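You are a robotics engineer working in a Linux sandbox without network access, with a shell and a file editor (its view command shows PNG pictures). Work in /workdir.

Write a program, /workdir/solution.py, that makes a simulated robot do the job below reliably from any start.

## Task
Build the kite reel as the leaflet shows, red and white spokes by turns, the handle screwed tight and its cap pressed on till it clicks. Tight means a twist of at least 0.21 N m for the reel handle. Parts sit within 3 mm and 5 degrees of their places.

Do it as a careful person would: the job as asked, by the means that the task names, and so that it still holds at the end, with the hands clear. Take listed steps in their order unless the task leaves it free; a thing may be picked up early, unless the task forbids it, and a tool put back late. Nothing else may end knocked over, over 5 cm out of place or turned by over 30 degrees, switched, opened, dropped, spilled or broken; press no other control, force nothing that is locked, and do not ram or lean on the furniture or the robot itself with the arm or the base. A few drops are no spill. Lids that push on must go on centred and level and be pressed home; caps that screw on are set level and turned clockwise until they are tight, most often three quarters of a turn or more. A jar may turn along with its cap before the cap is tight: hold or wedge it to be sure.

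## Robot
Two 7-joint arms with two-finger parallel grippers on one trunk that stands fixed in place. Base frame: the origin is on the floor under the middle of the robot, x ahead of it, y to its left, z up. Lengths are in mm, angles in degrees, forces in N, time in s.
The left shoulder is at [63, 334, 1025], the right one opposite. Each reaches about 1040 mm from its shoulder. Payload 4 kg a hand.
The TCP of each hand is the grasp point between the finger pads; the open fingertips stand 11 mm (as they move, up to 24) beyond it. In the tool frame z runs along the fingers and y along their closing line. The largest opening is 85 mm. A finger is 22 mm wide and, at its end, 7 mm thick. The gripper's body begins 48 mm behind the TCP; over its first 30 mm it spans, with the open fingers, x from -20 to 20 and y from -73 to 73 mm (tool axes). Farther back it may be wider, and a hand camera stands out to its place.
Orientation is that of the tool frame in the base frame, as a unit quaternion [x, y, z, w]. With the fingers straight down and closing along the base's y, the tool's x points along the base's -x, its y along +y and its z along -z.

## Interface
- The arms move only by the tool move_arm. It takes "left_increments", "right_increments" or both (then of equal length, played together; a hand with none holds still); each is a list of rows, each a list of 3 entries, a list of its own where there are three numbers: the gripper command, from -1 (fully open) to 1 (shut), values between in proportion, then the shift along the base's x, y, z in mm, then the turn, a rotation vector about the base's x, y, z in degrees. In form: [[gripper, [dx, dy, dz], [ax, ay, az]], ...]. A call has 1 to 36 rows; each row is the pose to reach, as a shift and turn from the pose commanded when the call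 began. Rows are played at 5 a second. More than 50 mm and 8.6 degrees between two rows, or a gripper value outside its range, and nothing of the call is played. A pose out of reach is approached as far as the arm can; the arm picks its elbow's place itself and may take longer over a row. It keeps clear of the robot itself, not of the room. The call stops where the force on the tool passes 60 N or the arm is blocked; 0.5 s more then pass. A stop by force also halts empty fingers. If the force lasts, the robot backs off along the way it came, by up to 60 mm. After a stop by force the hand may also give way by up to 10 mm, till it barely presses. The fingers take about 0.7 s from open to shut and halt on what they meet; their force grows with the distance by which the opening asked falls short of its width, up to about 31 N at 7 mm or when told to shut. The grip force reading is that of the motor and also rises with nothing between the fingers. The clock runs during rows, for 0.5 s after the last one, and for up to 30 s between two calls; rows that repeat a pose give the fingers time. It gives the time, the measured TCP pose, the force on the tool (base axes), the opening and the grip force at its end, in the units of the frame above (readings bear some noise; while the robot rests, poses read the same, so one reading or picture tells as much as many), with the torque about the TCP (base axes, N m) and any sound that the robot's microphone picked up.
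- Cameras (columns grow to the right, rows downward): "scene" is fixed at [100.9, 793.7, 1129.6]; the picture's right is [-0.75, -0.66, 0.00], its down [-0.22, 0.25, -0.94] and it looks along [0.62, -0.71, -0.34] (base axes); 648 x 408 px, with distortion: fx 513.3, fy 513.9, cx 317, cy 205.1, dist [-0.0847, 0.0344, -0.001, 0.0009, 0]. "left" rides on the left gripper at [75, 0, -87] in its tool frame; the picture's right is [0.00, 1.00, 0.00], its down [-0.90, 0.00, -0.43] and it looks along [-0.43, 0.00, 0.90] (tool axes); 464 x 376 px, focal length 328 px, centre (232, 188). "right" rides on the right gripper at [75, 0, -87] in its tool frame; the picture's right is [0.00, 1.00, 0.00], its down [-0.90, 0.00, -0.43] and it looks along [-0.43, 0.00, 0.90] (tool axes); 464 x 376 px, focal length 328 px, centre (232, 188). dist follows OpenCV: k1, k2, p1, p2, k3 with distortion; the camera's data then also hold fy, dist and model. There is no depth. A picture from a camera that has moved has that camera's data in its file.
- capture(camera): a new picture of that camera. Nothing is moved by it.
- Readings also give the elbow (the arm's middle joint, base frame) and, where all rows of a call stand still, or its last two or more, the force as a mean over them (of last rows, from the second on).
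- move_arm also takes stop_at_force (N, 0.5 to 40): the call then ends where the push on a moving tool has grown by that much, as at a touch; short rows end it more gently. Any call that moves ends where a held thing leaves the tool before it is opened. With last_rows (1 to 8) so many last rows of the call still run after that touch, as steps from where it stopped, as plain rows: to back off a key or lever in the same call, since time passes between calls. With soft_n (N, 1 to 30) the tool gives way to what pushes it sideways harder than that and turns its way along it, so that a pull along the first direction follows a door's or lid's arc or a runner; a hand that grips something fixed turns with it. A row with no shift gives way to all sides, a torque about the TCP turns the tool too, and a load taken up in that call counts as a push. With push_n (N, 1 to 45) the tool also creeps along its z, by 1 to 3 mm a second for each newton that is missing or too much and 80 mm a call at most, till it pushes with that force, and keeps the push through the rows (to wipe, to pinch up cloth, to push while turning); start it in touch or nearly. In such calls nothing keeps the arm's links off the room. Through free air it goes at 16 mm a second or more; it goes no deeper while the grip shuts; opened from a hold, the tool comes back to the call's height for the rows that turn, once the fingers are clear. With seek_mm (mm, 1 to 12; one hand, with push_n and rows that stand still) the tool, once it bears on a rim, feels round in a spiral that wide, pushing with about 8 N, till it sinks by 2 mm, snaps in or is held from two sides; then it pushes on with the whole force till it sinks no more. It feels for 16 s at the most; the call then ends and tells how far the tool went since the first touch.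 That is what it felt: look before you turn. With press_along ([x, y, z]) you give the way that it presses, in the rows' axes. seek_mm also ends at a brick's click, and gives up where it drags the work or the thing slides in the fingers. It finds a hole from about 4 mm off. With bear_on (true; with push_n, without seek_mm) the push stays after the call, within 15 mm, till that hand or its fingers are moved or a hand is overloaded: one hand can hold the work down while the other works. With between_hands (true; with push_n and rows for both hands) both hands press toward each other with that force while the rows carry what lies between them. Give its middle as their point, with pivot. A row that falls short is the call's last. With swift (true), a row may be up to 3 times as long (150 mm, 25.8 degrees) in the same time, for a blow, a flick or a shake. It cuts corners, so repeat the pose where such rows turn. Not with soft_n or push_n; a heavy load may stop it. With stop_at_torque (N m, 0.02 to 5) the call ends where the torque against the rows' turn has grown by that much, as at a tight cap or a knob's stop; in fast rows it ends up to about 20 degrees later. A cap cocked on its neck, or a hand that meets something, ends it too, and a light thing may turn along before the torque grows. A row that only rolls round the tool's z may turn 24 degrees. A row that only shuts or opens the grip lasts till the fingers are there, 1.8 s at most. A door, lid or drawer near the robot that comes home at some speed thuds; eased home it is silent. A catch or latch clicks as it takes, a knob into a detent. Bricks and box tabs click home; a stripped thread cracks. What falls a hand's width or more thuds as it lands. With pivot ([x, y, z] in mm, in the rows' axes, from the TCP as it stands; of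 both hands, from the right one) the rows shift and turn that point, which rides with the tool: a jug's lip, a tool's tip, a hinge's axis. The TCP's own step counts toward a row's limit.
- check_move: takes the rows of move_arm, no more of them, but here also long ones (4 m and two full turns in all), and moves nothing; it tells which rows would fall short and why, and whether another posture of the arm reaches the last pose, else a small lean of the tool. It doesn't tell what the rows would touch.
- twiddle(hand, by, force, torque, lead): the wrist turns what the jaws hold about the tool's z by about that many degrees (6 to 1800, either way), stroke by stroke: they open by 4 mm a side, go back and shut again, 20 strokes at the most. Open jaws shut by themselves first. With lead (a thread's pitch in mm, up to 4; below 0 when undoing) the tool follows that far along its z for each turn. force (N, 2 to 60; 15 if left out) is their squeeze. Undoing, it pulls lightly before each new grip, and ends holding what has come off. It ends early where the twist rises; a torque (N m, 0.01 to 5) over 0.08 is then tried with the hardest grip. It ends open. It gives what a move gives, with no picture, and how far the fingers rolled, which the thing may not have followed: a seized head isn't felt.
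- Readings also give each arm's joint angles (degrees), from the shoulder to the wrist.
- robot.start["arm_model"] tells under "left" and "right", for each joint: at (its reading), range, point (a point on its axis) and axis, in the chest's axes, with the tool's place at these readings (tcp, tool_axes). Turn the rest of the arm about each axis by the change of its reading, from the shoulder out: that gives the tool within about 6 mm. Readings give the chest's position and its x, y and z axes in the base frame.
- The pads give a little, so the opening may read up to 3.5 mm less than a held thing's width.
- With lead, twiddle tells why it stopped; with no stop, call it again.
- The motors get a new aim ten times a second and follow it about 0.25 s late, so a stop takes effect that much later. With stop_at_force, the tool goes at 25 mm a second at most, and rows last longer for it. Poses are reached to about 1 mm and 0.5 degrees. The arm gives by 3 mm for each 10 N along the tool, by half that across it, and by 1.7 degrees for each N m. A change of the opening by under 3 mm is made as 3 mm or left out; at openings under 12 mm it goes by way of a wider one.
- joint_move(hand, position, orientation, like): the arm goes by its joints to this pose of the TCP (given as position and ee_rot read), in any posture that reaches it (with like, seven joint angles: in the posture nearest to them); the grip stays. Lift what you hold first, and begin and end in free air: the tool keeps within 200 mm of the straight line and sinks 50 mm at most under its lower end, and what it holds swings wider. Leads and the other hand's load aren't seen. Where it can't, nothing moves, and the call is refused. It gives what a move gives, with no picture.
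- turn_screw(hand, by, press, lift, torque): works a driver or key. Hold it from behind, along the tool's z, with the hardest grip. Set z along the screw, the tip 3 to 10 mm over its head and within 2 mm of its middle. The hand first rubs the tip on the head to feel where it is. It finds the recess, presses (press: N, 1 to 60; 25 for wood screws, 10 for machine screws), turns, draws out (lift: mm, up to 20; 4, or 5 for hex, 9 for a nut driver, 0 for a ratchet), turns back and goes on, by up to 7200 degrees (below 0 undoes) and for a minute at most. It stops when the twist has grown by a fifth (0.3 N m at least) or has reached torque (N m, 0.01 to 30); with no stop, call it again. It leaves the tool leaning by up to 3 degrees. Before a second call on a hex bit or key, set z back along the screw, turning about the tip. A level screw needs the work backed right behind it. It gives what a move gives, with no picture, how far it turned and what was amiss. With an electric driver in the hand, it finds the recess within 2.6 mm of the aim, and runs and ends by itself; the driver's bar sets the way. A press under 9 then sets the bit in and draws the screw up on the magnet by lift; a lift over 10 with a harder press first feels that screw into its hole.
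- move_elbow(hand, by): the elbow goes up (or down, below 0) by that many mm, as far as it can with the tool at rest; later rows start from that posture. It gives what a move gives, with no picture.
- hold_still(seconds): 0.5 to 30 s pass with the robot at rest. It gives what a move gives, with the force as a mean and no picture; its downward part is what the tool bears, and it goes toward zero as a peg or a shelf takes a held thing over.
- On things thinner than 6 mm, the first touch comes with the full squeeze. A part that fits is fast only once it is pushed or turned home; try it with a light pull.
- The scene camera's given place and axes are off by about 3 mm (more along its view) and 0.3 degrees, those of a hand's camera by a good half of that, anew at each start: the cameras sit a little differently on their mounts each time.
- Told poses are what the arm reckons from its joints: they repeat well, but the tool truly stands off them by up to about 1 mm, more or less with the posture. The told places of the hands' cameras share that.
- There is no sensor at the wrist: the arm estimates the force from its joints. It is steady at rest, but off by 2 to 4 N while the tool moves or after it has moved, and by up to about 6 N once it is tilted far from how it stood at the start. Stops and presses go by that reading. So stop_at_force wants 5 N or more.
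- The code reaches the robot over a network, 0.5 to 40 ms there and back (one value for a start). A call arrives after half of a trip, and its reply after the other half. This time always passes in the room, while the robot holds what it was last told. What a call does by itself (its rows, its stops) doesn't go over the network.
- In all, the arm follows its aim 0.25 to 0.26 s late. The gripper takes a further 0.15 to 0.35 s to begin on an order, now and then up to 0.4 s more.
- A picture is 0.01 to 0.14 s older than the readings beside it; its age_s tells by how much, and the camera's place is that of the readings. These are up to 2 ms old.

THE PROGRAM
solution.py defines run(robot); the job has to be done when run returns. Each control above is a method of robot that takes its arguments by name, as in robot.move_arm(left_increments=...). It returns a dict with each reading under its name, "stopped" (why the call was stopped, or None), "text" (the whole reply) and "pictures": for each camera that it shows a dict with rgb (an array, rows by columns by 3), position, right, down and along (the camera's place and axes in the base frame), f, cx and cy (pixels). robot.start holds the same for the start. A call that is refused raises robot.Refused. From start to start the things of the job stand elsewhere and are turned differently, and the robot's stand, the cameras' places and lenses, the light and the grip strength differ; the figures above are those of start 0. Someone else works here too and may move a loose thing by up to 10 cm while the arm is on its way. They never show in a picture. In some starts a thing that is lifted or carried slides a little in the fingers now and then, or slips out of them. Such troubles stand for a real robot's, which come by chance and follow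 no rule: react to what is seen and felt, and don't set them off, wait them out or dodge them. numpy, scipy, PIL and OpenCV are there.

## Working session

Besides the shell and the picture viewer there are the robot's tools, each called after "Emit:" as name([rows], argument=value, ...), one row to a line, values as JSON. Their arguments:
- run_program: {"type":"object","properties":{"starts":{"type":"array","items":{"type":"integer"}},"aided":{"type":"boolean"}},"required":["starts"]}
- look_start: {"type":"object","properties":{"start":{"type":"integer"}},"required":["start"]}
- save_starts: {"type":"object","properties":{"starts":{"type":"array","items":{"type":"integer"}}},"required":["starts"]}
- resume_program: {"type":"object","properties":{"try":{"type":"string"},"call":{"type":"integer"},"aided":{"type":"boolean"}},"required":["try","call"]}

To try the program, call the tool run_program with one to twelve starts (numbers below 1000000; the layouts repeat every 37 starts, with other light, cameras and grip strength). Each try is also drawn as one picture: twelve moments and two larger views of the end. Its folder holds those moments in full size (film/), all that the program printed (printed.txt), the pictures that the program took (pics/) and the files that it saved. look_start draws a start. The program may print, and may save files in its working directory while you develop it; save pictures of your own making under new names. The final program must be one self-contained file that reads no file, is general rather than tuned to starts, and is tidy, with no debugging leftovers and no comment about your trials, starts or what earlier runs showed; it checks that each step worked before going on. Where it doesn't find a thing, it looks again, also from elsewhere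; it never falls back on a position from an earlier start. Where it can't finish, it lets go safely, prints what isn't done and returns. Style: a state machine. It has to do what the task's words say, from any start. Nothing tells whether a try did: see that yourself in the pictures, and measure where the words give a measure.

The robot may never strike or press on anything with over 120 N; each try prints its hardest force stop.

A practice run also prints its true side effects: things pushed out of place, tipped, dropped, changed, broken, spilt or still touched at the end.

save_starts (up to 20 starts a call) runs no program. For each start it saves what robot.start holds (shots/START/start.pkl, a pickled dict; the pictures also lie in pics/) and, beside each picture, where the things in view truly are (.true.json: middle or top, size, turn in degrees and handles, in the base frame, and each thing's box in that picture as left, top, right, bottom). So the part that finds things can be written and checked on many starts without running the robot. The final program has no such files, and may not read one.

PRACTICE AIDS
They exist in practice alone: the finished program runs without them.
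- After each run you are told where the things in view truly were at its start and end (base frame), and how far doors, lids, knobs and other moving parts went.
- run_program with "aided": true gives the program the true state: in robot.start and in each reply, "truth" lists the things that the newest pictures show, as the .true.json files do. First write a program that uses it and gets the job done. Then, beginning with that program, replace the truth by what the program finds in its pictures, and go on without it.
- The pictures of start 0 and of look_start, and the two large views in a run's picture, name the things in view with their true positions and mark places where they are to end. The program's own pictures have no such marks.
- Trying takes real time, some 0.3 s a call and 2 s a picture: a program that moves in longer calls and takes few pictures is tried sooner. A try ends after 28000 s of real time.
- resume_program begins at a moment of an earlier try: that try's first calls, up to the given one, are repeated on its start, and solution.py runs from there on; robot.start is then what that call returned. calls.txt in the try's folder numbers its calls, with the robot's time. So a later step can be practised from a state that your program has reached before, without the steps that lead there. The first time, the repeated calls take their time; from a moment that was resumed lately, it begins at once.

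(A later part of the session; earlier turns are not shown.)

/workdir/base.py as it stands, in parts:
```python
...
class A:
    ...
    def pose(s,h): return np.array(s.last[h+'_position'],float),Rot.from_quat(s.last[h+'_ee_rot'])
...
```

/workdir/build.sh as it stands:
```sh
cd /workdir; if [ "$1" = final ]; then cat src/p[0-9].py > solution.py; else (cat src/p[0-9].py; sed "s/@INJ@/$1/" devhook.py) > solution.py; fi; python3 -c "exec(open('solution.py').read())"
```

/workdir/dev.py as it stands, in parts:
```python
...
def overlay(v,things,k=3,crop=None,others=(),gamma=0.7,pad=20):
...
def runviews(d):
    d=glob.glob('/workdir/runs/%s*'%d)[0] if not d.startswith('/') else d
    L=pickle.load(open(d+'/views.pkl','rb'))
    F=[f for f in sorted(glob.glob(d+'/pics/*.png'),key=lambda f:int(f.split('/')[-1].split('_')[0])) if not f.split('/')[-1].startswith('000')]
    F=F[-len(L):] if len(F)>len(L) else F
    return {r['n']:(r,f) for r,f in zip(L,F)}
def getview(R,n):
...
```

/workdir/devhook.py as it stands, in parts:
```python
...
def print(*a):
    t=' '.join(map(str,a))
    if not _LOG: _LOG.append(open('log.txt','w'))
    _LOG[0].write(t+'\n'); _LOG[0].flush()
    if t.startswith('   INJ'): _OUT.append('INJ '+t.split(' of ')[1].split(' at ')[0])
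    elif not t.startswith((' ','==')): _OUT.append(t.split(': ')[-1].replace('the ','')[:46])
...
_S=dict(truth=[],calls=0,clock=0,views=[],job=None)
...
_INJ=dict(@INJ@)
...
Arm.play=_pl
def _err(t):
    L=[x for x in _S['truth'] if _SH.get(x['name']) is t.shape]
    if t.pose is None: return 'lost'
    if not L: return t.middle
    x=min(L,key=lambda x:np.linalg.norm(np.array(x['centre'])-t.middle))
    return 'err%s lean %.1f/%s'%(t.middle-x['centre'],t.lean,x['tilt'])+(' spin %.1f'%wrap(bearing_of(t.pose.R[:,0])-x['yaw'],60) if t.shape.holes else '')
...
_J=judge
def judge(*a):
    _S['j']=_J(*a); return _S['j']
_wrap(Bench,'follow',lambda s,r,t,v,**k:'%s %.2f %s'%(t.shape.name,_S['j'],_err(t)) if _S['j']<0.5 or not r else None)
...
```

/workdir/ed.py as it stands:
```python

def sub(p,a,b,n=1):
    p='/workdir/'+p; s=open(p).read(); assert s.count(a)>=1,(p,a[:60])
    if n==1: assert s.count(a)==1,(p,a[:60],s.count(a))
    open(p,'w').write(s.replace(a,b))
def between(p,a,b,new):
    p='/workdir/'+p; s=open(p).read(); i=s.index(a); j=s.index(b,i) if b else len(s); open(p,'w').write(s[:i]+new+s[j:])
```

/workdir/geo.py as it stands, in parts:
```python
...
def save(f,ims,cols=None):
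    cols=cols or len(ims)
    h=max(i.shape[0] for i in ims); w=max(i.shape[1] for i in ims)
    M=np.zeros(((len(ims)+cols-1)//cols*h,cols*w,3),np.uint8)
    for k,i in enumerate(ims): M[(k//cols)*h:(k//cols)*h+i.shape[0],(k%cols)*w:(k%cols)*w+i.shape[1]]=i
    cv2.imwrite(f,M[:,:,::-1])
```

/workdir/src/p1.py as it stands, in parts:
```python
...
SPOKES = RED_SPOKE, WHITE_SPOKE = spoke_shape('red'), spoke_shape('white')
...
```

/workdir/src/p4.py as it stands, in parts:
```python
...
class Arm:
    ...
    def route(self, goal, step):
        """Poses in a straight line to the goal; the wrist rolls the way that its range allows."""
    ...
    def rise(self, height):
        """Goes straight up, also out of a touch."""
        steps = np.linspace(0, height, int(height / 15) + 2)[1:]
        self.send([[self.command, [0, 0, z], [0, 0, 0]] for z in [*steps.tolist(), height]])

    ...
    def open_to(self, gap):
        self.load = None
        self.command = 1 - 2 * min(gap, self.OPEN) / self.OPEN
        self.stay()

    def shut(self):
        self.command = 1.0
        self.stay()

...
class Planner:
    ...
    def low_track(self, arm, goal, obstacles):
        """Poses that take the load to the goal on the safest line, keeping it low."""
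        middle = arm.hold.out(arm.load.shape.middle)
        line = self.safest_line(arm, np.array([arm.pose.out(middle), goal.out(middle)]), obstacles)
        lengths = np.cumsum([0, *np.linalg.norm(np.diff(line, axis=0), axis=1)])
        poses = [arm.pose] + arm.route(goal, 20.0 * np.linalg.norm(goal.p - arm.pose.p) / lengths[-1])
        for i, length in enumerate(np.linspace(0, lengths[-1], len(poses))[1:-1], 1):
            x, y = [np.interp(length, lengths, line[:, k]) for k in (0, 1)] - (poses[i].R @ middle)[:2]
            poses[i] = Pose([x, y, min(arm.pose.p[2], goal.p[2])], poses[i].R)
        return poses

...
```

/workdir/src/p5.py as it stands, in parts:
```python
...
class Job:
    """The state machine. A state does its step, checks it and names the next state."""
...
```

```bash
cd /workdir && python3 - <<'E'
from ed import *
sub('devhook.py',"def _err(t):","""_PK=Job.pick
def _pk2(s,arm,t,g):
    _PK(s,arm,t,g)
    if t.shape in SPOKES and t.lean<5 and 'tenon' in _INJ:
        rng=_S.setdefault('rng',np.random.default_rng(int(abs(arm.pose.p.sum())*1000))); cnt=_S.setdefault('cnt',{})
        if cnt.get('tenon',0)<_INJ['tenon'][1] and rng.random()<_INJ['tenon'][0]:
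            cnt['tenon']=cnt.get('tenon',0)+1; h=arm.hold
            arm.open_to(30); arm.rise(23+3*rng.random()); arm.shut(); arm.load,arm.hold=t,h
            print('   INJECTED grip of tenon at',arm.gap)
Job.pick=_pk2
def _err(t):""")
E
sh build.sh "tenon=(0.25,1),spoke=(0.15,1),disc=(0.8,1),cap=(0.4,1),bearing=(0.3,1),collar=(0.3,1),hub=(0.3,1)"
```

```text
(no output)
```

Emit:
run_program(starts=[308,309,310,323,324,326], aided=true)

```text
start 308: the program ran to its end; ended at 139 s after 81 calls; force stops 0; side effects: none; picture: runs/040_start308/film.png
truly, at the start (base frame, mm): reel disc with axle middle [638.0, 70.0, 813.0], turned -90.0 degrees; reel hub middle [721.0, 422.0, 776.0], turned 76.0 degrees; drilled reel disc middle [663.0, -115.0, 757.0], turned -3.0 degrees; ball bearing middle [537.0, 367.0, 748.0], turned 145.0 degrees; brass collar middle [604.0, 381.0, 750.0], turned 75.0 degrees; red spoke middle [653.0, 445.0, 787.0], turned -90.0 degrees; white spoke middle [653.0, 397.0, 787.0], turned -90.0 degrees; red spoke middle [653.0, 253.0, 787.0], turned -90.0 degrees; white spoke middle [653.0, 349.0, 787.0], turned -90.0 degrees; red spoke middle [653.0, 301.0, 787.0], turned -90.0 degrees; white spoke middle [653.0, 205.0, 787.0], turned -90.0 degrees; reel handle middle [681.0, -310.0, 760.0], turned -162.0 degrees; handle cap middle [610.0, -275.0, 752.0], turned -75.0 degrees; reel parts board middle [688.0, 70.0, 745.0], turned -90.0 degrees
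truly, at the end (base frame, mm): reel disc with axle middle [638.0, 70.0, 813.0], turned -90.0 degrees; reel hub middle [570.0, 191.0, 759.0], turned -173.0 degrees; drilled reel disc middle [663.0, -115.0, 757.0], turned -3.0 degrees; ball bearing middle [537.0, 367.0, 748.0], turned 145.0 degrees; brass collar middle [604.0, 381.0, 750.0], turned 75.0 degrees; red spoke middle [653.0, 445.0, 787.0], turned -90.0 degrees; white spoke middle [653.0, 397.0, 787.0], turned -90.0 degrees; red spoke middle [653.0, 253.0, 787.0], turned -90.0 degrees; white spoke middle [653.0, 349.0, 787.0], turned -90.0 degrees; red spoke middle [653.0, 301.0, 787.0], turned -90.0 degrees; white spoke middle [659.0, 221.0, 787.0], turned -89.0 degrees; reel handle middle [686.0, -326.0, 760.0], turned -71.0 degrees; handle cap middle [610.0, -275.0, 752.0], turned -75.0 degrees
judge() got an unexpected keyword argument 'by x24; hub, red spoke 1, red spoke 2, red spoke 3, wh; INJ hub; hub slipped out of left hand; end #81 t=139 real=229

start 309: the program ran to its end; ended at 200 s after 129 calls; force stops 0; side effects: none; picture: runs/040_start309/film.png
truly, at the start (base frame, mm): reel disc with axle middle [633.0, 112.0, 813.0], turned -90.0 degrees; reel hub middle [548.0, 325.0, 776.0], turned -35.0 degrees; drilled reel disc middle [604.0, -97.0, 757.0], turned 100.0 degrees; ball bearing middle [605.0, 379.0, 748.0], turned 85.0 degrees; brass collar middle [557.0, 399.0, 750.0], turned 35.0 degrees; red spoke middle [651.0, 487.0, 787.0], turned -90.0 degrees; white spoke middle [651.0, 439.0, 787.0], turned -90.0 degrees; red spoke middle [650.0, 295.0, 787.0], turned -90.0 degrees; white spoke middle [651.0, 391.0, 787.0], turned -90.0 degrees; red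 spoke middle [650.0, 343.0, 787.0], turned -90.0 degrees; white spoke middle [650.0, 247.0, 787.0], turned -90.0 degrees; reel handle middle [611.0, -255.0, 760.0], turned -171.0 degrees; handle cap middle [515.0, -303.0, 752.0], turned -19.0 degrees; reel parts board middle [683.0, 112.0, 745.0], turned -90.0 degrees
truly, at the end (base frame, mm): reel disc with axle middle [633.0, 112.0, 813.0], turned -90.0 degrees; reel hub middle [560.0, 256.0, 776.0], turned 46.0 degrees; drilled reel disc middle [604.0, -97.0, 757.0], turned 100.0 degrees; ball bearing middle [605.0, 379.0, 748.0], turned 85.0 degrees; brass collar middle [557.0, 399.0, 750.0], turned 35.0 degrees; red spoke middle [651.0, 487.0, 787.0], turned -90.0 degrees; white spoke middle [651.0, 439.0, 787.0], turned -90.0 degrees; red spoke middle [650.0, 295.0, 787.0], turned -90.0 degrees; white spoke middle [651.0, 391.0, 787.0], turned -90.0 degrees; red spoke middle [650.0, 343.0, 787.0], turned -90.0 degrees; white spoke middle [650.0, 247.0, 787.0], turned -90.0 degrees; reel handle middle [608.0, -238.0, 760.0], turned 99.0 degrees; handle cap middle [515.0, -303.0, 752.0], turned -19.0 degrees
hub slipped out of left hand; INJ hub; hub slipped out of left hand; judge() got an unexpected keyword argument 'by x20; hub, red spoke 1, red spoke 2, red spoke 3, wh; judge() got an unexpected keyword argument 'by; end #129 t=200 real=360

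start 310: the program ran to its end; ended at 147 s after 86 calls; force stops 0; side effects: none; picture: runs/040_start310/film.png
truly, at the start (base frame, mm): reel disc with axle middle [629.0, 117.0, 813.0], turned -90.0 degrees; reel hub middle [746.0, 567.0, 767.0], turned 58.0 degrees; drilled reel disc middle [694.0, -112.0, 757.0], turned 13.0 degrees; ball bearing middle [601.0, 377.0, 748.0], turned -41.0 degrees; brass collar middle [538.0, 345.0, 750.0], turned -59.0 degrees; red spoke middle [646.0, 492.0, 787.0], turned -90.0 degrees; white spoke middle [646.0, 444.0, 787.0], turned -90.0 degrees; red spoke middle [645.0, 300.0, 787.0], turned -90.0 degrees; white spoke middle [645.0, 396.0, 787.0], turned -90.0 degrees; red spoke middle [645.0, 348.0, 787.0], turned -90.0 degrees; white spoke middle [645.0, 252.0, 787.0], turned -90.0 degrees; reel handle middle [684.0, -263.0, 760.0], turned -100.0 degrees; handle cap middle [621.0, -311.0, 752.0], turned 66.0 degrees; reel parts board middle [679.0, 116.0, 745.0], turned -90.0 degrees
truly, at the end (base frame, mm): reel disc with axle middle [629.0, 117.0, 813.0], turned -90.0 degrees; reel hub middle [643.0, 184.0, 791.0], turned 32.0 degrees; drilled reel disc middle [694.0, -112.0, 757.0], turned 13.0 degrees; ball bearing middle [601.0, 377.0, 748.0], turned -41.0 degrees; brass collar middle [538.0, 345.0, 750.0], turned -59.0 degrees; red spoke middle [646.0, 492.0, 787.0], turned -90.0 degrees; white spoke middle [646.0, 444.0, 787.0], turned -90.0 degrees; red spoke middle [645.0, 300.0, 787.0], turned -90.0 degrees; white spoke middle [645.0, 396.0, 787.0], turned -90.0 degrees; red spoke middle [645.0, 348.0, 787.0], turned -90.0 degrees; white spoke middle [645.0, 252.0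, 787.0], turned -90.0 degrees; reel handle middle [684.0, -263.0, 760.0], turned -160.0 degrees; handle cap middle [621.0, -311.0, 752.0], turned 66.0 degrees
truly, parts that move: meter cupboard door turns from 0 (shut) to 105 (open) degrees: 0 at the start, 0 to 0 on the way, 0 at the end
judge() got an unexpected keyword argument 'by x24; hub, red spoke 1, red spoke 2, red spoke 3, wh; INJ hub; hub slipped out of left hand; end #86 t=147 real=235

start 323: the program ran to its end; ended at 173 s after 103 calls; force stops 0; side effects: none; picture: runs/040_start323/film.png
truly, at the start (base frame, mm): reel disc with axle middle [636.0, 114.0, 813.0], turned -89.0 degrees; reel hub middle [574.0, 238.0, 776.0], turned -144.0 degrees; drilled reel disc middle [634.0, -91.0, 757.0], turned -72.0 degrees; ball bearing middle [571.0, 349.0, 748.0], turned -159.0 degrees; brass collar middle [565.0, 405.0, 750.0], turned 173.0 degrees; red spoke middle [645.0, 489.0, 787.0], turned -89.0 degrees; white spoke middle [646.0, 441.0, 787.0], turned -89.0 degrees; red spoke middle [648.0, 297.0, 787.0], turned -89.0 degrees; white spoke middle [646.0, 393.0, 787.0], turned -89.0 degrees; red spoke middle [647.0, 345.0, 787.0], turned -89.0 degrees; white spoke middle [649.0, 249.0, 787.0], turned -89.0 degrees; reel handle middle [605.0, -309.0, 760.0], turned -145.0 degrees; handle cap middle [587.0, -249.0, 752.0], turned -92.0 degrees
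truly, at the end (base frame, mm): reel disc with axle middle [636.0, 114.0, 813.0], turned -89.0 degrees; reel hub middle [557.0, 254.0, 776.0], turned -106.0 degrees; drilled reel disc middle [634.0, -91.0, 757.0], turned -72.0 degrees; ball bearing middle [571.0, 349.0, 748.0], turned -159.0 degrees; brass collar middle [565.0, 405.0, 750.0], turned 173.0 degrees; red spoke middle [645.0, 489.0, 787.0], turned -89.0 degrees; white spoke middle [646.0, 441.0, 787.0], turned -89.0 degrees; red spoke middle [648.0, 297.0, 787.0], turned -89.0 degrees; white spoke middle [646.0, 393.0, 787.0], turned -89.0 degrees; red spoke middle [647.0, 345.0, 787.0], turned -89.0 degrees; white spoke middle [649.0, 249.0, 787.0], turned -89.0 degrees; reel handle middle [602.0, -312.0, 760.0], turned -134.0 degrees; handle cap middle [587.0, -249.0, 752.0], turned -92.0 degrees
INJ hub; hub slipped out of left hand; judge() got an unexpected keyword argument 'by x22; hub, red spoke 1, red spoke 2, red spoke 3, wh; judge() got an unexpected keyword argument 'by; end #103 t=173 real=294

start 324: the program ran to its end; ended at 137 s after 81 calls; force stops 0; side effects: none; picture: runs/040_start324/film.png
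truly, at the start (base frame, mm): reel disc with axle middle [673.0, 83.0, 813.0], turned 180.0 degrees; reel hub middle [541.0, 148.0, 776.0], turned -61.0 degrees; drilled reel disc middle [680.0, -136.0, 757.0], turned -63.0 degrees; ball bearing middle [599.0, 295.0, 748.0], turned -19.0 degrees; brass collar middle [580.0, 374.0, 750.0], turned -90.0 degrees; red spoke middle [665.0, 433.0, 787.0], turned -90.0 degrees; white spoke middle [665.0, 385.0, 787.0], turned -90.0 degrees; red spoke middle [664.0, 241.0, 787.0], turned -90.0 degrees; white spoke middle [665.0, 337.0, 787.0], turned -90.0 degrees; red spoke middle [665.0, 289.0, 787.0], turned -90.0 degrees; white spoke middle [664.0, 193.0, 787.0], turned -90.0 degrees; reel handle middle [715.0, -364.0, 760.0], turned 118.0 degrees; handle cap middle [559.0, -316.0, 752.0], turned 41.0 degrees; reel parts board middle [699.0, 58.0, 745.0], turned -90.0 degrees
truly, at the end (base frame, mm): reel disc with axle middle [596.0, 45.0, 813.0], turned -179.0 degrees; reel hub middle [541.0, 148.0, 776.0], turned -61.0 degrees; drilled reel disc middle [680.0, -136.0, 757.0], turned -63.0 degrees; ball bearing middle [599.0, 295.0, 748.0], turned -19.0 degrees; brass collar middle [580.0, 374.0, 750.0], turned -90.0 degrees; red spoke middle [665.0, 433.0, 787.0], turned -90.0 degrees; white spoke middle [665.0, 385.0, 787.0], turned -90.0 degrees; red spoke middle [664.0, 241.0, 787.0], turned -90.0 degrees; white spoke middle [665.0, 337.0, 787.0], turned -90.0 degrees; red spoke middle [665.0, 289.0, 787.0], turned -90.0 degrees; white spoke middle [664.0, 193.0, 787.0], turned -90.0 degrees; reel handle middle [707.0, -350.0, 760.0], turned 121.0 degrees; handle cap middle [559.0, -316.0, 752.0], turned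 41.0 degrees
judge() got an unexpected keyword argument 'by x24; disc with axle, hub, red spoke 1, red spoke 2,; judge() got an unexpected keyword argument 'by; end #81 t=137 real=241

start 326: the program ran to its end; ended at 141 s after 81 calls; force stops 0; side effects: none; picture: runs/040_start326/film.png
truly, at the start (base frame, mm): reel disc with axle middle [736.0, 129.0, 813.0], turned -3.0 degrees; reel hub middle [724.0, 433.0, 776.0], turned 21.0 degrees; drilled reel disc middle [712.0, -98.0, 757.0], turned -126.0 degrees; ball bearing middle [600.0, 340.0, 748.0], turned 178.0 degrees; brass collar middle [531.0, 410.0, 750.0], turned 179.0 degrees; red spoke middle [653.0, 495.0, 787.0], turned -90.0 degrees; white spoke middle [653.0, 447.0, 787.0], turned -90.0 degrees; red spoke middle [653.0, 303.0, 787.0], turned -90.0 degrees; white spoke middle [653.0, 399.0, 787.0], turned -90.0 degrees; red spoke middle [653.0, 351.0, 787.0], turned -90.0 degrees; white spoke middle [653.0, 255.0, 787.0], turned -90.0 degrees; reel handle middle [606.0, -294.0, 760.0], turned 50.0 degrees; handle cap middle [519.0, -247.0, 752.0], turned 18.0 degrees; reel parts board middle [688.0, 120.0, 745.0], turned -90.0 degrees
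truly, at the end (base frame, mm): reel disc with axle middle [634.0, 129.0, 813.0], turned 1.0 degrees; reel hub middle [724.0, 433.0, 776.0], turned 21.0 degrees; drilled reel disc middle [712.0, -98.0, 757.0], turned -126.0 degrees; ball bearing middle [600.0, 340.0, 748.0], turned 178.0 degrees; brass collar middle [531.0, 410.0, 750.0], turned 179.0 degrees; red spoke middle [653.0, 495.0, 787.0], turned -90.0 degrees; white spoke middle [653.0, 447.0, 787.0], turned -90.0 degrees; red spoke middle [653.0, 303.0, 787.0], turned -90.0 degrees; white spoke middle [653.0, 399.0, 787.0], turned -90.0 degrees; red spoke middle [653.0, 351.0, 787.0], turned -90.0 degrees; white spoke middle [653.0, 255.0, 787.0], turned -90.0 degrees; reel handle middle [609.0, -291.0, 760.0], turned 42.0 degrees; handle cap middle [519.0, -247.0, 752.0], turned 18.0 degrees
judge() got an unexpected keyword argument 'by x24; disc with axle, hub, red spoke 1, red spoke 2,; judge() got an unexpected keyword argument 'by; end #81 t=141 real=249
```

```bash
cd /workdir && python3 - <<'E'
from ed import *
sub('devhook.py',"def judge(*a):\n    _S['j']=_J(*a); return _S['j']","def judge(*a,**k):\n    _S['j']=_J(*a,**k); return _S['j']")
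E
sh build.sh "tenon=(0.25,1),spoke=(0.15,1),disc=(0.8,1),cap=(0.4,1),bearing=(0.3,1),collar=(0.3,1),hub=(0.3,1)"; grep -v "^  File\|^    \|Traceback\|TypeError\|^$" runs/040_start308/log.txt | cut -c1-150 | tail -22; ls runs/040_start308/pics | tail -5; python3 - <<'E'
import pickle,cv2,glob
from dev import *
R=runviews('040_start308'); ks=sorted(R)[-4:]
for k in ks: print(k,[(t['name'],t['centre'],t['tilt']) for t in R[k][0]['truth'] if 'white' in t['name']])
save('v/a.png',[overlay(getview(R,k)[0],[],k=2) for k in ks[-2:]],2)
E
```

```text
== hub #59 t=114 real=181
hub: judge() got an unexpected keyword argument 'by_colour'
== hub #61 t=116 real=184
hub: judge() got an unexpected keyword argument 'by_colour'
== hub #63 t=117 real=188
hub: judge() got an unexpected keyword argument 'by_colour'
== hub #65 t=119 real=191
hub: judge() got an unexpected keyword argument 'by_colour'
== hub #67 t=121 real=194
hub: judge() got an unexpected keyword argument 'by_colour'
== hub #69 t=122 real=197
hub: judge() got an unexpected keyword argument 'by_colour'
== hub #71 t=124 real=201
hub: judge() got an unexpected keyword argument 'by_colour'
== hub #73 t=126 real=204
hub: judge() got an unexpected keyword argument 'by_colour'
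== hub #75 t=127 real=208
hub: judge() got an unexpected keyword argument 'by_colour'
not done: hub, red spoke 1, red spoke 2, red spoke 3, white spoke 1, white spoke 2, white spoke 3, all spokes checked, drilled disc, ball bearing, bra
   INJECTED drop of hub at [598.1, 196.7, 830.6] row 6
clearing the left hand: the hub slipped out of the left hand
end #81 t=139 real=229
090_left.png
092_left.json
092_left.png
094_left.json
094_left.png
71 [('white spoke', [653.0, 397.0, 787.0], 0), ('white spoke', [653.0, 349.0, 787.0], 0), ('white spoke', [653.0, 205.0, 787.0], 0)]
73 [('white spoke', [653.0, 397.0, 787.0], 0), ('white spoke', [653.0, 349.0, 787.0], 0), ('white spoke', [653.0, 205.0, 787.0], 0)]
75 [('white spoke', [653.0, 397.0, 787.0], 0), ('white spoke', [653.0, 349.0, 787.0], 0), ('white spoke', [653.0, 205.0, 787.0], 0)]
77 [('white spoke', [653.0, 397.0, 787.0], 0), ('white spoke', [653.0, 349.0, 787.0], 0), ('white spoke', [653.0, 205.0, 787.0], 0)]
```

View /workdir/v/a.png

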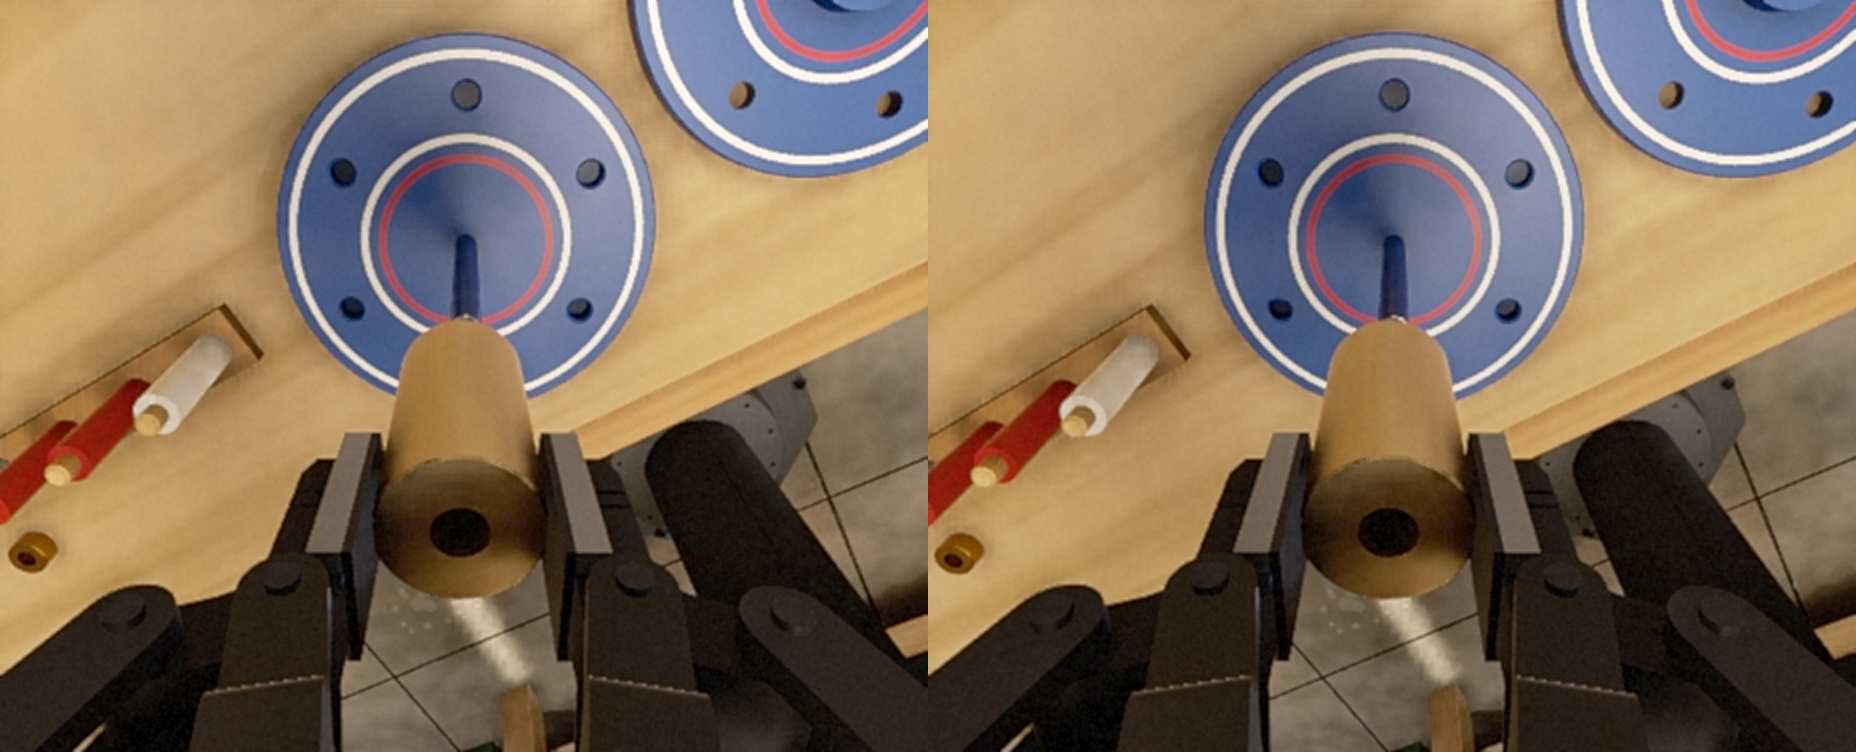

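```bash
cd /workdir && ls runs/040_start308/film; python3 - <<'E'
import cv2,glob
F=sorted(glob.glob('/workdir/runs/040_start308/film/*'))
im=cv2.imread('/workdir/runs/040_start308/film.png'); print(im.shape)
h=im.shape[0]; cv2.imwrite('/workdir/v/a.png',im[int(h*0.55):])
E
tail -8 runs/040_start308/calls.txt
```

```text
00_0s.png
01_16s.png
02_27s.png
03_32s.png
04_59s.png
05_71s.png
06_85s.png
07_97s.png
08_111s.png
09_117s.png
10_132s.png
11_139s.png
(1000, 1280, 3)
74 127.1 s move_arm
75 127.1 s capture
76 128.7 s move_arm
77 128.8 s capture
78 131.6 s move_arm
79 133.2 s move_arm
80 136.3 s move_arm
81 139.4 s move_arm
```

View /workdir/v/a.png

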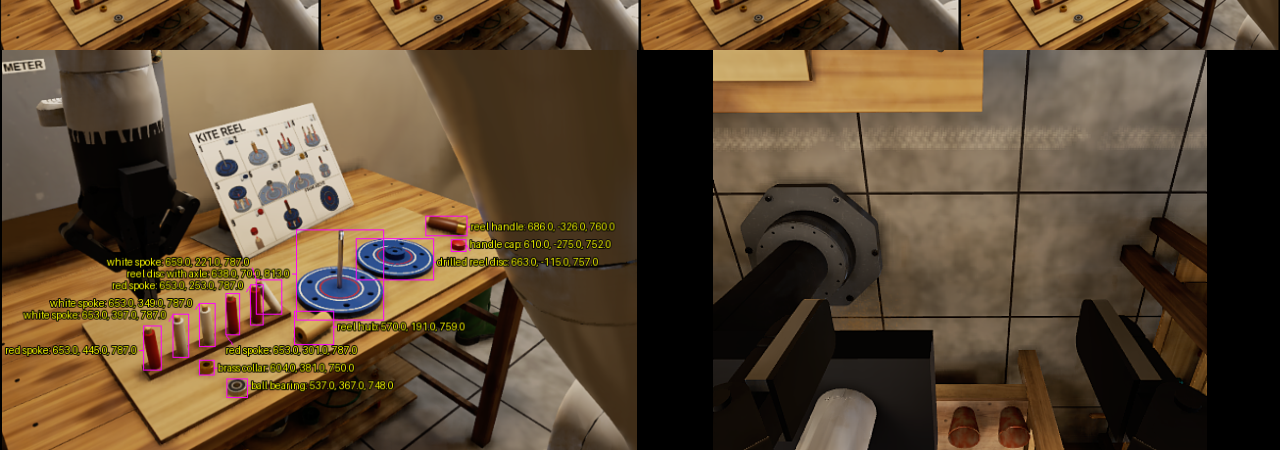

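```bash
cd /workdir && python3 - <<'E'
from ed import *
sub('src/p4.py',"arm.route(goal, 20.0 * np.linalg.norm(goal.p - arm.pose.p) / lengths[-1])","arm.route(goal, 16.0 * np.linalg.norm(goal.p - arm.pose.p) / lengths[-1])")
E
sh build.sh "tenon=(0.25,1),spoke=(0.15,1),disc=(0.8,1),cap=(0.4,1),bearing=(0.3,1),collar=(0.3,1),hub=(0.3,1)"
```

```text
(no output)
```

Emit:
run_program(starts=[308,309,310,323,324,326], aided=true)

```text
start 308: the program ran to its end; ended at 637 s after 327 calls; force stops 0; side effects: reel spoke0 on the floor; picture: runs/041_start308/film.png
truly, at the start (base frame, mm): reel disc with axle middle [638.0, 70.0, 813.0], turned -90.0 degrees; reel hub middle [721.0, 422.0, 776.0], turned 76.0 degrees; drilled reel disc middle [663.0, -115.0, 757.0], turned -3.0 degrees; ball bearing middle [537.0, 367.0, 748.0], turned 145.0 degrees; brass collar middle [604.0, 381.0, 750.0], turned 75.0 degrees; red spoke middle [653.0, 445.0, 787.0], turned -90.0 degrees; white spoke middle [653.0, 397.0, 787.0], turned -90.0 degrees; red spoke middle [653.0, 253.0, 787.0], turned -90.0 degrees; white spoke middle [653.0, 349.0, 787.0], turned -90.0 degrees; red spoke middle [653.0, 301.0, 787.0], turned -90.0 degrees; white spoke middle [653.0, 205.0, 787.0], turned -90.0 degrees; reel handle middle [681.0, -310.0, 760.0], turned -162.0 degrees; handle cap middle [610.0, -275.0, 752.0], turned -75.0 degrees; reel parts board middle [688.0, 70.0, 745.0], turned -90.0 degrees
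truly, at the end (base frame, mm): reel disc with axle middle [638.0, 69.0, 813.0], turned -90.0 degrees; reel hub middle [637.0, 69.0, 791.0], turned 27.0 degrees; drilled reel disc middle [663.0, -115.0, 757.0], turned -3.0 degrees; ball bearing middle [537.0, 367.0, 748.0], turned 145.0 degrees; brass collar middle [604.0, 381.0, 750.0], turned 75.0 degrees; white spoke middle [653.0, 397.0, 787.0], turned -90.0 degrees; red spoke middle [691.0, 37.0, 791.0], turned -75.0 degrees; white spoke middle [653.0, 349.0, 787.0], turned -90.0 degrees; red spoke middle [638.0, 131.0, 791.0], turned -90.0 degrees; white spoke middle [653.0, 205.0, 787.0], turned -90.0 degrees; reel handle middle [675.0, -293.0, 760.0], turned 109.0 degrees; handle cap middle [610.0, -275.0, 752.0], turned -75.0 degrees
truly, parts that move: meter cupboard door turns from 0 (shut) to 105 (open) degrees: 0 at the start, 0 to 0 on the way, 0 at the end
INJ tenon; red spoke slipped out of left hand; red spoke was not found x3; red spoke 3, white spoke 1, white spoke 2, whi; end #327 t=637 real=1007

start 309: the program ran to its end; ended at 375 s after 209 calls; force stops 0; side effects: none; picture: runs/041_start309/film.png
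truly, at the start (base frame, mm): reel disc with axle middle [633.0, 112.0, 813.0], turned -90.0 degrees; reel hub middle [548.0, 325.0, 776.0], turned -35.0 degrees; drilled reel disc middle [604.0, -97.0, 757.0], turned 100.0 degrees; ball bearing middle [605.0, 379.0, 748.0], turned 85.0 degrees; brass collar middle [557.0, 399.0, 750.0], turned 35.0 degrees; red spoke middle [651.0, 487.0, 787.0], turned -90.0 degrees; white spoke middle [651.0, 439.0, 787.0], turned -90.0 degrees; red spoke middle [650.0, 295.0, 787.0], turned -90.0 degrees; white spoke middle [651.0, 391.0, 787.0], turned -90.0 degrees; red spoke middle [650.0, 343.0, 787.0], turned -90.0 degrees; white spoke middle [650.0, 247.0, 787.0], turned -90.0 degrees; reel handle middle [611.0, -255.0, 760.0], turned -171.0 degrees; handle cap middle [515.0, -303.0, 752.0], turned -19.0 degrees; reel parts board middle [683.0, 112.0, 745.0], turned -90.0 degrees
truly, at the end (base frame, mm): reel disc with axle middle [634.0, 112.0, 813.0], turned -90.0 degrees; reel hub middle [634.0, 112.0, 791.0], turned -61.0 degrees; drilled reel disc middle [604.0, -97.0, 757.0], turned 100.0 degrees; ball bearing middle [605.0, 379.0, 748.0], turned 85.0 degrees; brass collar middle [557.0, 399.0, 750.0], turned 35.0 degrees; red spoke middle [651.0, 487.0, 787.0], turned -90.0 degrees; white spoke middle [651.0, 439.0, 787.0], turned -90.0 degrees; red spoke middle [913.0, 147.0, 744.0], turned -10.0 degrees; white spoke middle [651.0, 391.0, 787.0], turned -90.0 degrees; red spoke middle [650.0, 343.0, 787.0], turned -90.0 degrees; white spoke middle [650.0, 247.0, 787.0], turned -90.0 degrees; reel handle middle [608.0, -237.0, 760.0], turned 99.0 degrees; handle cap middle [515.0, -303.0, 752.0], turned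 -19.0 degrees
truly, parts that move: meter cupboard door turns from 0 (shut) to 105 (open) degrees: 0 at the start, 0 to 0 on the way, 0 at the end
INJ red spoke; red spoke slipped out of left hand; no way to take red spoke x6; red spoke 1, red spoke 2, red spoke 3, white s; end #209 t=375 real=634

start 310: the program ran to its end; ended at 888 s after 453 calls; force stops 0; side effects: none; picture: runs/041_start310/film.png
truly, at the start (base frame, mm): reel disc with axle middle [629.0, 117.0, 813.0], turned -90.0 degrees; reel hub middle [746.0, 567.0, 767.0], turned 58.0 degrees; drilled reel disc middle [694.0, -112.0, 757.0], turned 13.0 degrees; ball bearing middle [601.0, 377.0, 748.0], turned -41.0 degrees; brass collar middle [538.0, 345.0, 750.0], turned -59.0 degrees; red spoke middle [646.0, 492.0, 787.0], turned -90.0 degrees; white spoke middle [646.0, 444.0, 787.0], turned -90.0 degrees; red spoke middle [645.0, 300.0, 787.0], turned -90.0 degrees; white spoke middle [645.0, 396.0, 787.0], turned -90.0 degrees; red spoke middle [645.0, 348.0, 787.0], turned -90.0 degrees; white spoke middle [645.0, 252.0, 787.0], turned -90.0 degrees; reel handle middle [684.0, -263.0, 760.0], turned -100.0 degrees; handle cap middle [621.0, -311.0, 752.0], turned 66.0 degrees; reel parts board middle [679.0, 116.0, 745.0], turned -90.0 degrees
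truly, at the end (base frame, mm): reel disc with axle middle [628.0, 116.0, 813.0], turned -90.0 degrees; reel hub middle [627.0, 115.0, 791.0], turned 32.0 degrees; drilled reel disc middle [541.0, -53.0, 757.0], turned 119.0 degrees; ball bearing middle [601.0, 377.0, 748.0], turned -41.0 degrees; brass collar middle [538.0, 345.0, 750.0], turned -59.0 degrees; red spoke middle [629.0, 54.0, 791.0], turned -113.0 degrees; white spoke middle [652.0, 121.0, 768.0], turned -157.0 degrees; red spoke middle [682.0, 147.0, 791.0], turned -69.0 degrees; white spoke middle [574.0, 84.0, 791.0], turned -146.0 degrees; red spoke middle [574.0, 147.0, 791.0], turned 156.0 degrees; white spoke middle [628.0, 177.0, 791.0], turned -120.0 degrees; reel handle middle [700.0, -266.0, 760.0], turned -9.0 degrees; handle cap middle [621.0, -311.0, 752.0], turned 66.0 degrees
truly, parts that move: meter cupboard door turns from 0 (shut) to 105 (open) degrees: 0 at the start, 0 to 0 on the way, 0 at the end
INJ tenon; red spoke slipped out of left hand; INJ drilled disc; drilled disc slipped out of left hand; drilled disc is not between fingers; drilled disc was not where it had been seen; red spoke was not where it had been seen; no way to take white spoke x5; white spoke 3, all spokes checked, drilled dis; end #453 t=888 real=1578

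start 323: the program ran to its end; ended at 428 s after 221 calls; force stops 0; side effects: none; picture: runs/041_start323/film.png
truly, at the start (base frame, mm): reel disc with axle middle [636.0, 114.0, 813.0], turned -89.0 degrees; reel hub middle [574.0, 238.0, 776.0], turned -144.0 degrees; drilled reel disc middle [634.0, -91.0, 757.0], turned -72.0 degrees; ball bearing middle [571.0, 349.0, 748.0], turned -159.0 degrees; brass collar middle [565.0, 405.0, 750.0], turned 173.0 degrees; red spoke middle [645.0, 489.0, 787.0], turned -89.0 degrees; white spoke middle [646.0, 441.0, 787.0], turned -89.0 degrees; red spoke middle [648.0, 297.0, 787.0], turned -89.0 degrees; white spoke middle [646.0, 393.0, 787.0], turned -89.0 degrees; red spoke middle [647.0, 345.0, 787.0], turned -89.0 degrees; white spoke middle [649.0, 249.0, 787.0], turned -89.0 degrees; reel handle middle [605.0, -309.0, 760.0], turned -145.0 degrees; handle cap middle [587.0, -249.0, 752.0], turned -92.0 degrees
truly, at the end (base frame, mm): reel disc with axle middle [623.0, 61.0, 813.0], turned -98.0 degrees; reel hub middle [623.0, 61.0, 791.0], turned -157.0 degrees; drilled reel disc middle [633.0, -107.0, 757.0], turned -68.0 degrees; ball bearing middle [571.0, 349.0, 748.0], turned -159.0 degrees; brass collar middle [565.0, 405.0, 750.0], turned 173.0 degrees; red spoke middle [645.0, 489.0, 787.0], turned -89.0 degrees; white spoke middle [646.0, 441.0, 787.0], turned -89.0 degrees; red spoke middle [1103.0, 413.0, 744.0], turned 29.0 degrees; white spoke middle [646.0, 393.0, 787.0], turned -89.0 degrees; red spoke middle [647.0, 345.0, 787.0], turned -89.0 degrees; white spoke middle [543.0, 301.0, 753.0], turned -48.0 degrees; reel handle middle [602.0, -312.0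, 760.0], turned -134.0 degrees; handle cap middle [587.0, -249.0, 752.0], turned -92.0 degrees
truly, parts that move: meter cupboard door turns from 0 (shut) to 105 (open) degrees: 0 at the start, 0 to 0 on the way, 0 at the end
INJ tenon; red spoke slipped out of left hand; reel has been moved; red spoke was not found x2; red spoke 1, red spoke 2, red spoke 3, white s; end #221 t=428 real=683

start 324: the program ran to its end; ended at 1154 s after 678 calls; force stops 0; side effects: none; picture: runs/041_start324/film.png
truly, at the start (base frame, mm): reel disc with axle middle [673.0, 83.0, 813.0], turned 180.0 degrees; reel hub middle [541.0, 148.0, 776.0], turned -61.0 degrees; drilled reel disc middle [680.0, -136.0, 757.0], turned -63.0 degrees; ball bearing middle [599.0, 295.0, 748.0], turned -19.0 degrees; brass collar middle [580.0, 374.0, 750.0], turned -90.0 degrees; red spoke middle [665.0, 433.0, 787.0], turned -90.0 degrees; white spoke middle [665.0, 385.0, 787.0], turned -90.0 degrees; red spoke middle [664.0, 241.0, 787.0], turned -90.0 degrees; white spoke middle [665.0, 337.0, 787.0], turned -90.0 degrees; red spoke middle [665.0, 289.0, 787.0], turned -90.0 degrees; white spoke middle [664.0, 193.0, 787.0], turned -90.0 degrees; reel handle middle [715.0, -364.0, 760.0], turned 118.0 degrees; handle cap middle [559.0, -316.0, 752.0], turned 41.0 degrees; reel parts board middle [699.0, 58.0, 745.0], turned -90.0 degrees
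truly, at the end (base frame, mm): reel disc with axle middle [604.0, 57.0, 813.0], turned 18.0 degrees; reel hub middle [604.0, 56.0, 791.0], turned 122.0 degrees; drilled reel disc middle [604.0, 56.0, 837.0], turned 138.0 degrees; ball bearing middle [604.0, 56.0, 851.0], turned 147.0 degrees; brass collar middle [604.0, 56.0, 862.0], turned 77.0 degrees; red spoke middle [617.0, 117.0, 791.0], turned -12.0 degrees; white spoke middle [558.0, 98.0, 791.0], turned 78.0 degrees; red spoke middle [545.0, 38.0, 791.0], turned 122.0 degrees; white spoke middle [663.0, 76.0, 791.0], turned 33.0 degrees; red spoke middle [650.0, 15.0, 791.0], turned 63.0 degrees; white spoke middle [591.0, -4.0, 791.0], turned 153.0 degrees; reel handle middle [604.0, 57.0, 917.0], turned 40.0 degrees; handle cap middle [604.0, 57.0, 966.0], turned 101.0 degrees
INJ hub; hub slipped out of left hand; INJ tenon; red spoke has slid to fingertips; red spoke was not where it had been seen; INJ red spoke; red spoke slipped out of left hand; white spoke was not where it had been seen; handle was not where it had been seen; INJ cap; cap slipped out of right hand; kite reel is built; end #678 t=1154 real=2230

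start 326: the program ran to its end; ended at 932 s after 522 calls; force stops 0; side effects: none; picture: runs/041_start326/film.png
truly, at the start (base frame, mm): reel disc with axle middle [736.0, 129.0, 813.0], turned -3.0 degrees; reel hub middle [724.0, 433.0, 776.0], turned 21.0 degrees; drilled reel disc middle [712.0, -98.0, 757.0], turned -126.0 degrees; ball bearing middle [600.0, 340.0, 748.0], turned 178.0 degrees; brass collar middle [531.0, 410.0, 750.0], turned 179.0 degrees; red spoke middle [653.0, 495.0, 787.0], turned -90.0 degrees; white spoke middle [653.0, 447.0, 787.0], turned -90.0 degrees; red spoke middle [653.0, 303.0, 787.0], turned -90.0 degrees; white spoke middle [653.0, 399.0, 787.0], turned -90.0 degrees; red spoke middle [653.0, 351.0, 787.0], turned -90.0 degrees; white spoke middle [653.0, 255.0, 787.0], turned -90.0 degrees; reel handle middle [606.0, -294.0, 760.0], turned 50.0 degrees; handle cap middle [519.0, -247.0, 752.0], turned 18.0 degrees; reel parts board middle [688.0, 120.0, 745.0], turned -90.0 degrees
truly, at the end (base frame, mm): reel disc with axle middle [628.0, 127.0, 813.0], turned -150.0 degrees; reel hub middle [628.0, 128.0, 791.0], turned -164.0 degrees; drilled reel disc middle [628.0, 128.0, 837.0], turned 90.0 degrees; ball bearing middle [628.0, 128.0, 851.0], turned 14.0 degrees; brass collar middle [628.0, 128.0, 862.0], turned 1.0 degrees; red spoke middle [628.0, 190.0, 791.0], turned 90.0 degrees; white spoke middle [574.0, 158.0, 791.0], turned 119.0 degrees; red spoke middle [574.0, 96.0, 791.0], turned 150.0 degrees; white spoke middle [681.0, 159.0, 791.0], turned 60.0 degrees; red spoke middle [682.0, 97.0, 791.0], turned 60.0 degrees; white spoke middle [628.0, 66.0, 791.0],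 turned 150.0 degrees; reel handle middle [628.0, 127.0, 917.0], turned 93.0 degrees; handle cap middle [628.0, 127.0, 966.0], turned 47.0 degrees
INJ hub; hub slipped out of left hand; INJ white spoke; white spoke slipped out of left hand; INJ drilled disc; drilled disc slipped out of left hand; kite reel is built; end #522 t=932 real=1834
```

```bash
cd /workdir; for n in 308 323 310; do echo "--- $n"; grep -A14 "INJECTED grip" runs/041_start$n/log.txt | cut -c1-170; done; echo "--- 324"; grep -A22 "INJECTED grip" runs/041_start324/log.txt | cut -c1-170
```

```text
--- 308
   INJECTED grip of tenon at 9.7
   #111 pick left red spoke at [652.4 446.3 845.6] tilt 0 J7 -55 gap 9.7 hold [-0.8  0.  77.1] err[-0.3  1.4 -1.4] lean 0.1/0
      #113 stopped in row 7 (left hand): the held thing left the tool; the commanded pose is now the measured one
red spoke 3: the red spoke slipped out of the left hand
== red spoke 3 #114 t=201 real=353
      #115 ['heard: thud']
   #119 spot red spoke lost
   #139 spot red spoke lost
   #157 spot red spoke lost
   #176 spot red spoke lost
   #179 follow_reel True 0.85 [638.4  70.5 744.1] -30.1 err[ 0.4  1.5 -0.4] lean 0.0/0 spin -0.1
   #179 seat_miss red spoke 0.01 inf
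   #181 follow_reel True 0.84 [638.2  70.6 744.3] -30.1 err[ 0.2  1.6 -0.2] lean 0.0/0 spin -0.1
   #181 seat_miss red spoke 0.02 inf
red spoke 3: the red spoke was not found
--- 323
   INJECTED grip of tenon at 9.5
   #74 pick left red spoke at [648.7 296.5 844.9] tilt 0 J7 8 gap 9.5 hold [-0.6  0.  77.3] err[ 0.9  0.4 -1.2] lean 0.2/1
      #75 stopped in row 18 (left hand): the held thing left the tool; the commanded pose is now the measured one
red spoke 1: the red spoke slipped out of the left hand
== red spoke 1 #76 t=138 real=245
   #78 follow_reel False 0.04 [636.7 113.7 744.5] -29.1 err[13.7 52.7 -0. ] lean 0.0/0 spin 8.9
   #78 follow_reel False 0.04 [636.7 113.7 744.5] -29.1 err[13.7 52.7 -0. ] lean 0.0/0 spin 8.9
   #78 follow_reel True 0.91 [624.5  60.6 744.3] -37.7 err[ 1.5 -0.4 -0.2] lean 0.0/0 spin 0.3
red spoke 1: the reel has been moved
== red spoke 1 #79 t=142 real=253
   #84 spot red spoke lost
   #105 spot red spoke lost
   #123 spot red spoke lost
   #142 spot red spoke lost
   #145 follow_reel True 0.79 [624.5  60.  744.6] -37.8 err[ 1.5 -1.   0.1] lean 0.0/0 spin 0.2
--- 310
   INJECTED grip of tenon at 9.6
   #97 pick left red spoke at [644.5 348.3 846.5] tilt 0 J7 -68 gap 9.6 hold [-0.8 -0.  77. ] err[-1.  -0.3 -1.2] lean 0.2/0
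      #99 stopped in row 7 (left hand): the held thing left the tool; the commanded pose is now the measured one
red spoke 2: the red spoke slipped out of the left hand
== red spoke 2 #100 t=183 real=333
   #105 spot red spoke err[ 0.4 -2.2 -5.1] lean 90.0/100
   #110 study red spoke err[ 0.3 -0.1  1.3] lean 79.1/100
   #117 pick left red spoke at [661.1 341.3 780.4] tilt 17 J7 12 gap 17.9 hold [56.8  0.  48.6] err[ 0.7  0.8 -0.3] lean 78.6/100
   #120 measure_hold judge 0.35 -> 0.85 turn 0.5 hold [55.3  1.2 50.1] err[-0.3  2.2  1. ] lean 0.3/179
   #125 put_down [711.3 396.2 817.5] [710.8 414.8 744. ]
   #133 pick left red spoke at [710.7 411.1 820.8] tilt 0 J7 -13 gap 17.9 hold [ 0.2  0.  77.1] err[-1.   0.  -1.1] lean 0.1/180
   #136 measure_hold judge 0.28 -> 0.28 turn 0.0 hold [ 0.2 -0.  77.1] err[-0.4  0.1 -1.2] lean 0.4/179
   #136 follow_reel True 0.93 [628.1 117.  744. ] 30.7 err[-0.9  0.  -0.5] lean 0.0/0 spin 0.7
   #143 insert depth -1.0 F [1.  0.8 0.3]
   #146 follow_reel True 0.94 [628.4 116.3 744.3] 30.3 err[ 0.4  0.3 -0.2] lean 0.0/0 spin -0.7
--- 324
   INJECTED grip of tenon at 9.6
   #135 pick left red spoke at [664.6 290.  845.5] tilt 0 J7 13 gap 9.6 hold [-0.7  0.  77.2] err[-0.4  1.4 -1.3] lean 0.2/0
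red spoke 2: the red spoke has slid to the fingertips
   #138 measure_hold judge 0.02 -> 0.07 turn 5.5 hold [-7.5 -0.6 99.8] err[  9.2 -11.4  -0.9] lean 5.7/28
   #138 follow_reel True 0.90 [597.   47.1 743.9] 1.1 err[-0.   1.1 -0.6] lean 0.0/0 spin 0.1
== red spoke 2 #138 t=239 real=434
   #140 measure_hold judge 0.05 -> 0.13 turn 10.8 hold [-22.5   0.4  98.4] err[ 4.7 -7.5  0.1] lean 10.7/22
   #144 put_down [675.6 141.5 845.1] [681.1 141.3 744. ]
   #147 follow red spoke 0.04 err[-17.2  18.9  33.3] lean 0.0/90
   #147 spot red spoke err[ 0.4  0.1 -0.1] lean 90.0/90
red spoke 2: the red spoke was not where it had been seen
== red spoke 2 #149 t=257 real=465
   #154 study red spoke err[ 0.7  0.4 -0.1] lean 90.0/90
   #158 travel left [   8.8   62.6  -22.    52.    21.    68.7 -154.4] want [  17.2   61.4    0.    50.7    0.2   68.2 -144.4]
   #163 pick left red spoke at [687.3 139.9 768.3] tilt 0 J7 -154 gap 17.3 hold [-64.2   0.   15.1] err[ 0.5  0.5 -0.1] lean 90.0/90
      #164 left hand would fall short: row 14, 15, 16, 17, 18 (row 14: joint 7 at its end (1 is at the shoulder); short by 5.0 mm and 90.0 degrees; another posture of the
      #166 joint_move
   #168 measure_hold judge 0.64 -> 0.64 turn 0.0 hold [-64.2   0.   15.1] err[-0.1  1.   0.6] lean 89.6/91
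   #172 put_down [562.6 182.6 771.4] [594.4 238.2 752.9]
   #178 study red spoke err[ 0.1  1.1 -0.1] lean 90.0/90
   #186 pick left red spoke at [557.9 174.1 771. ] tilt 28 J7 -66 gap 17.3 hold [56.8 -0.  50.6] err[ 0.4  1.6 -0.1] lean 90.0/90
   INJECTED drop of red spoke at [637.1, 127.1, 835.4] row 8
      #189 the held thing left the tool
```

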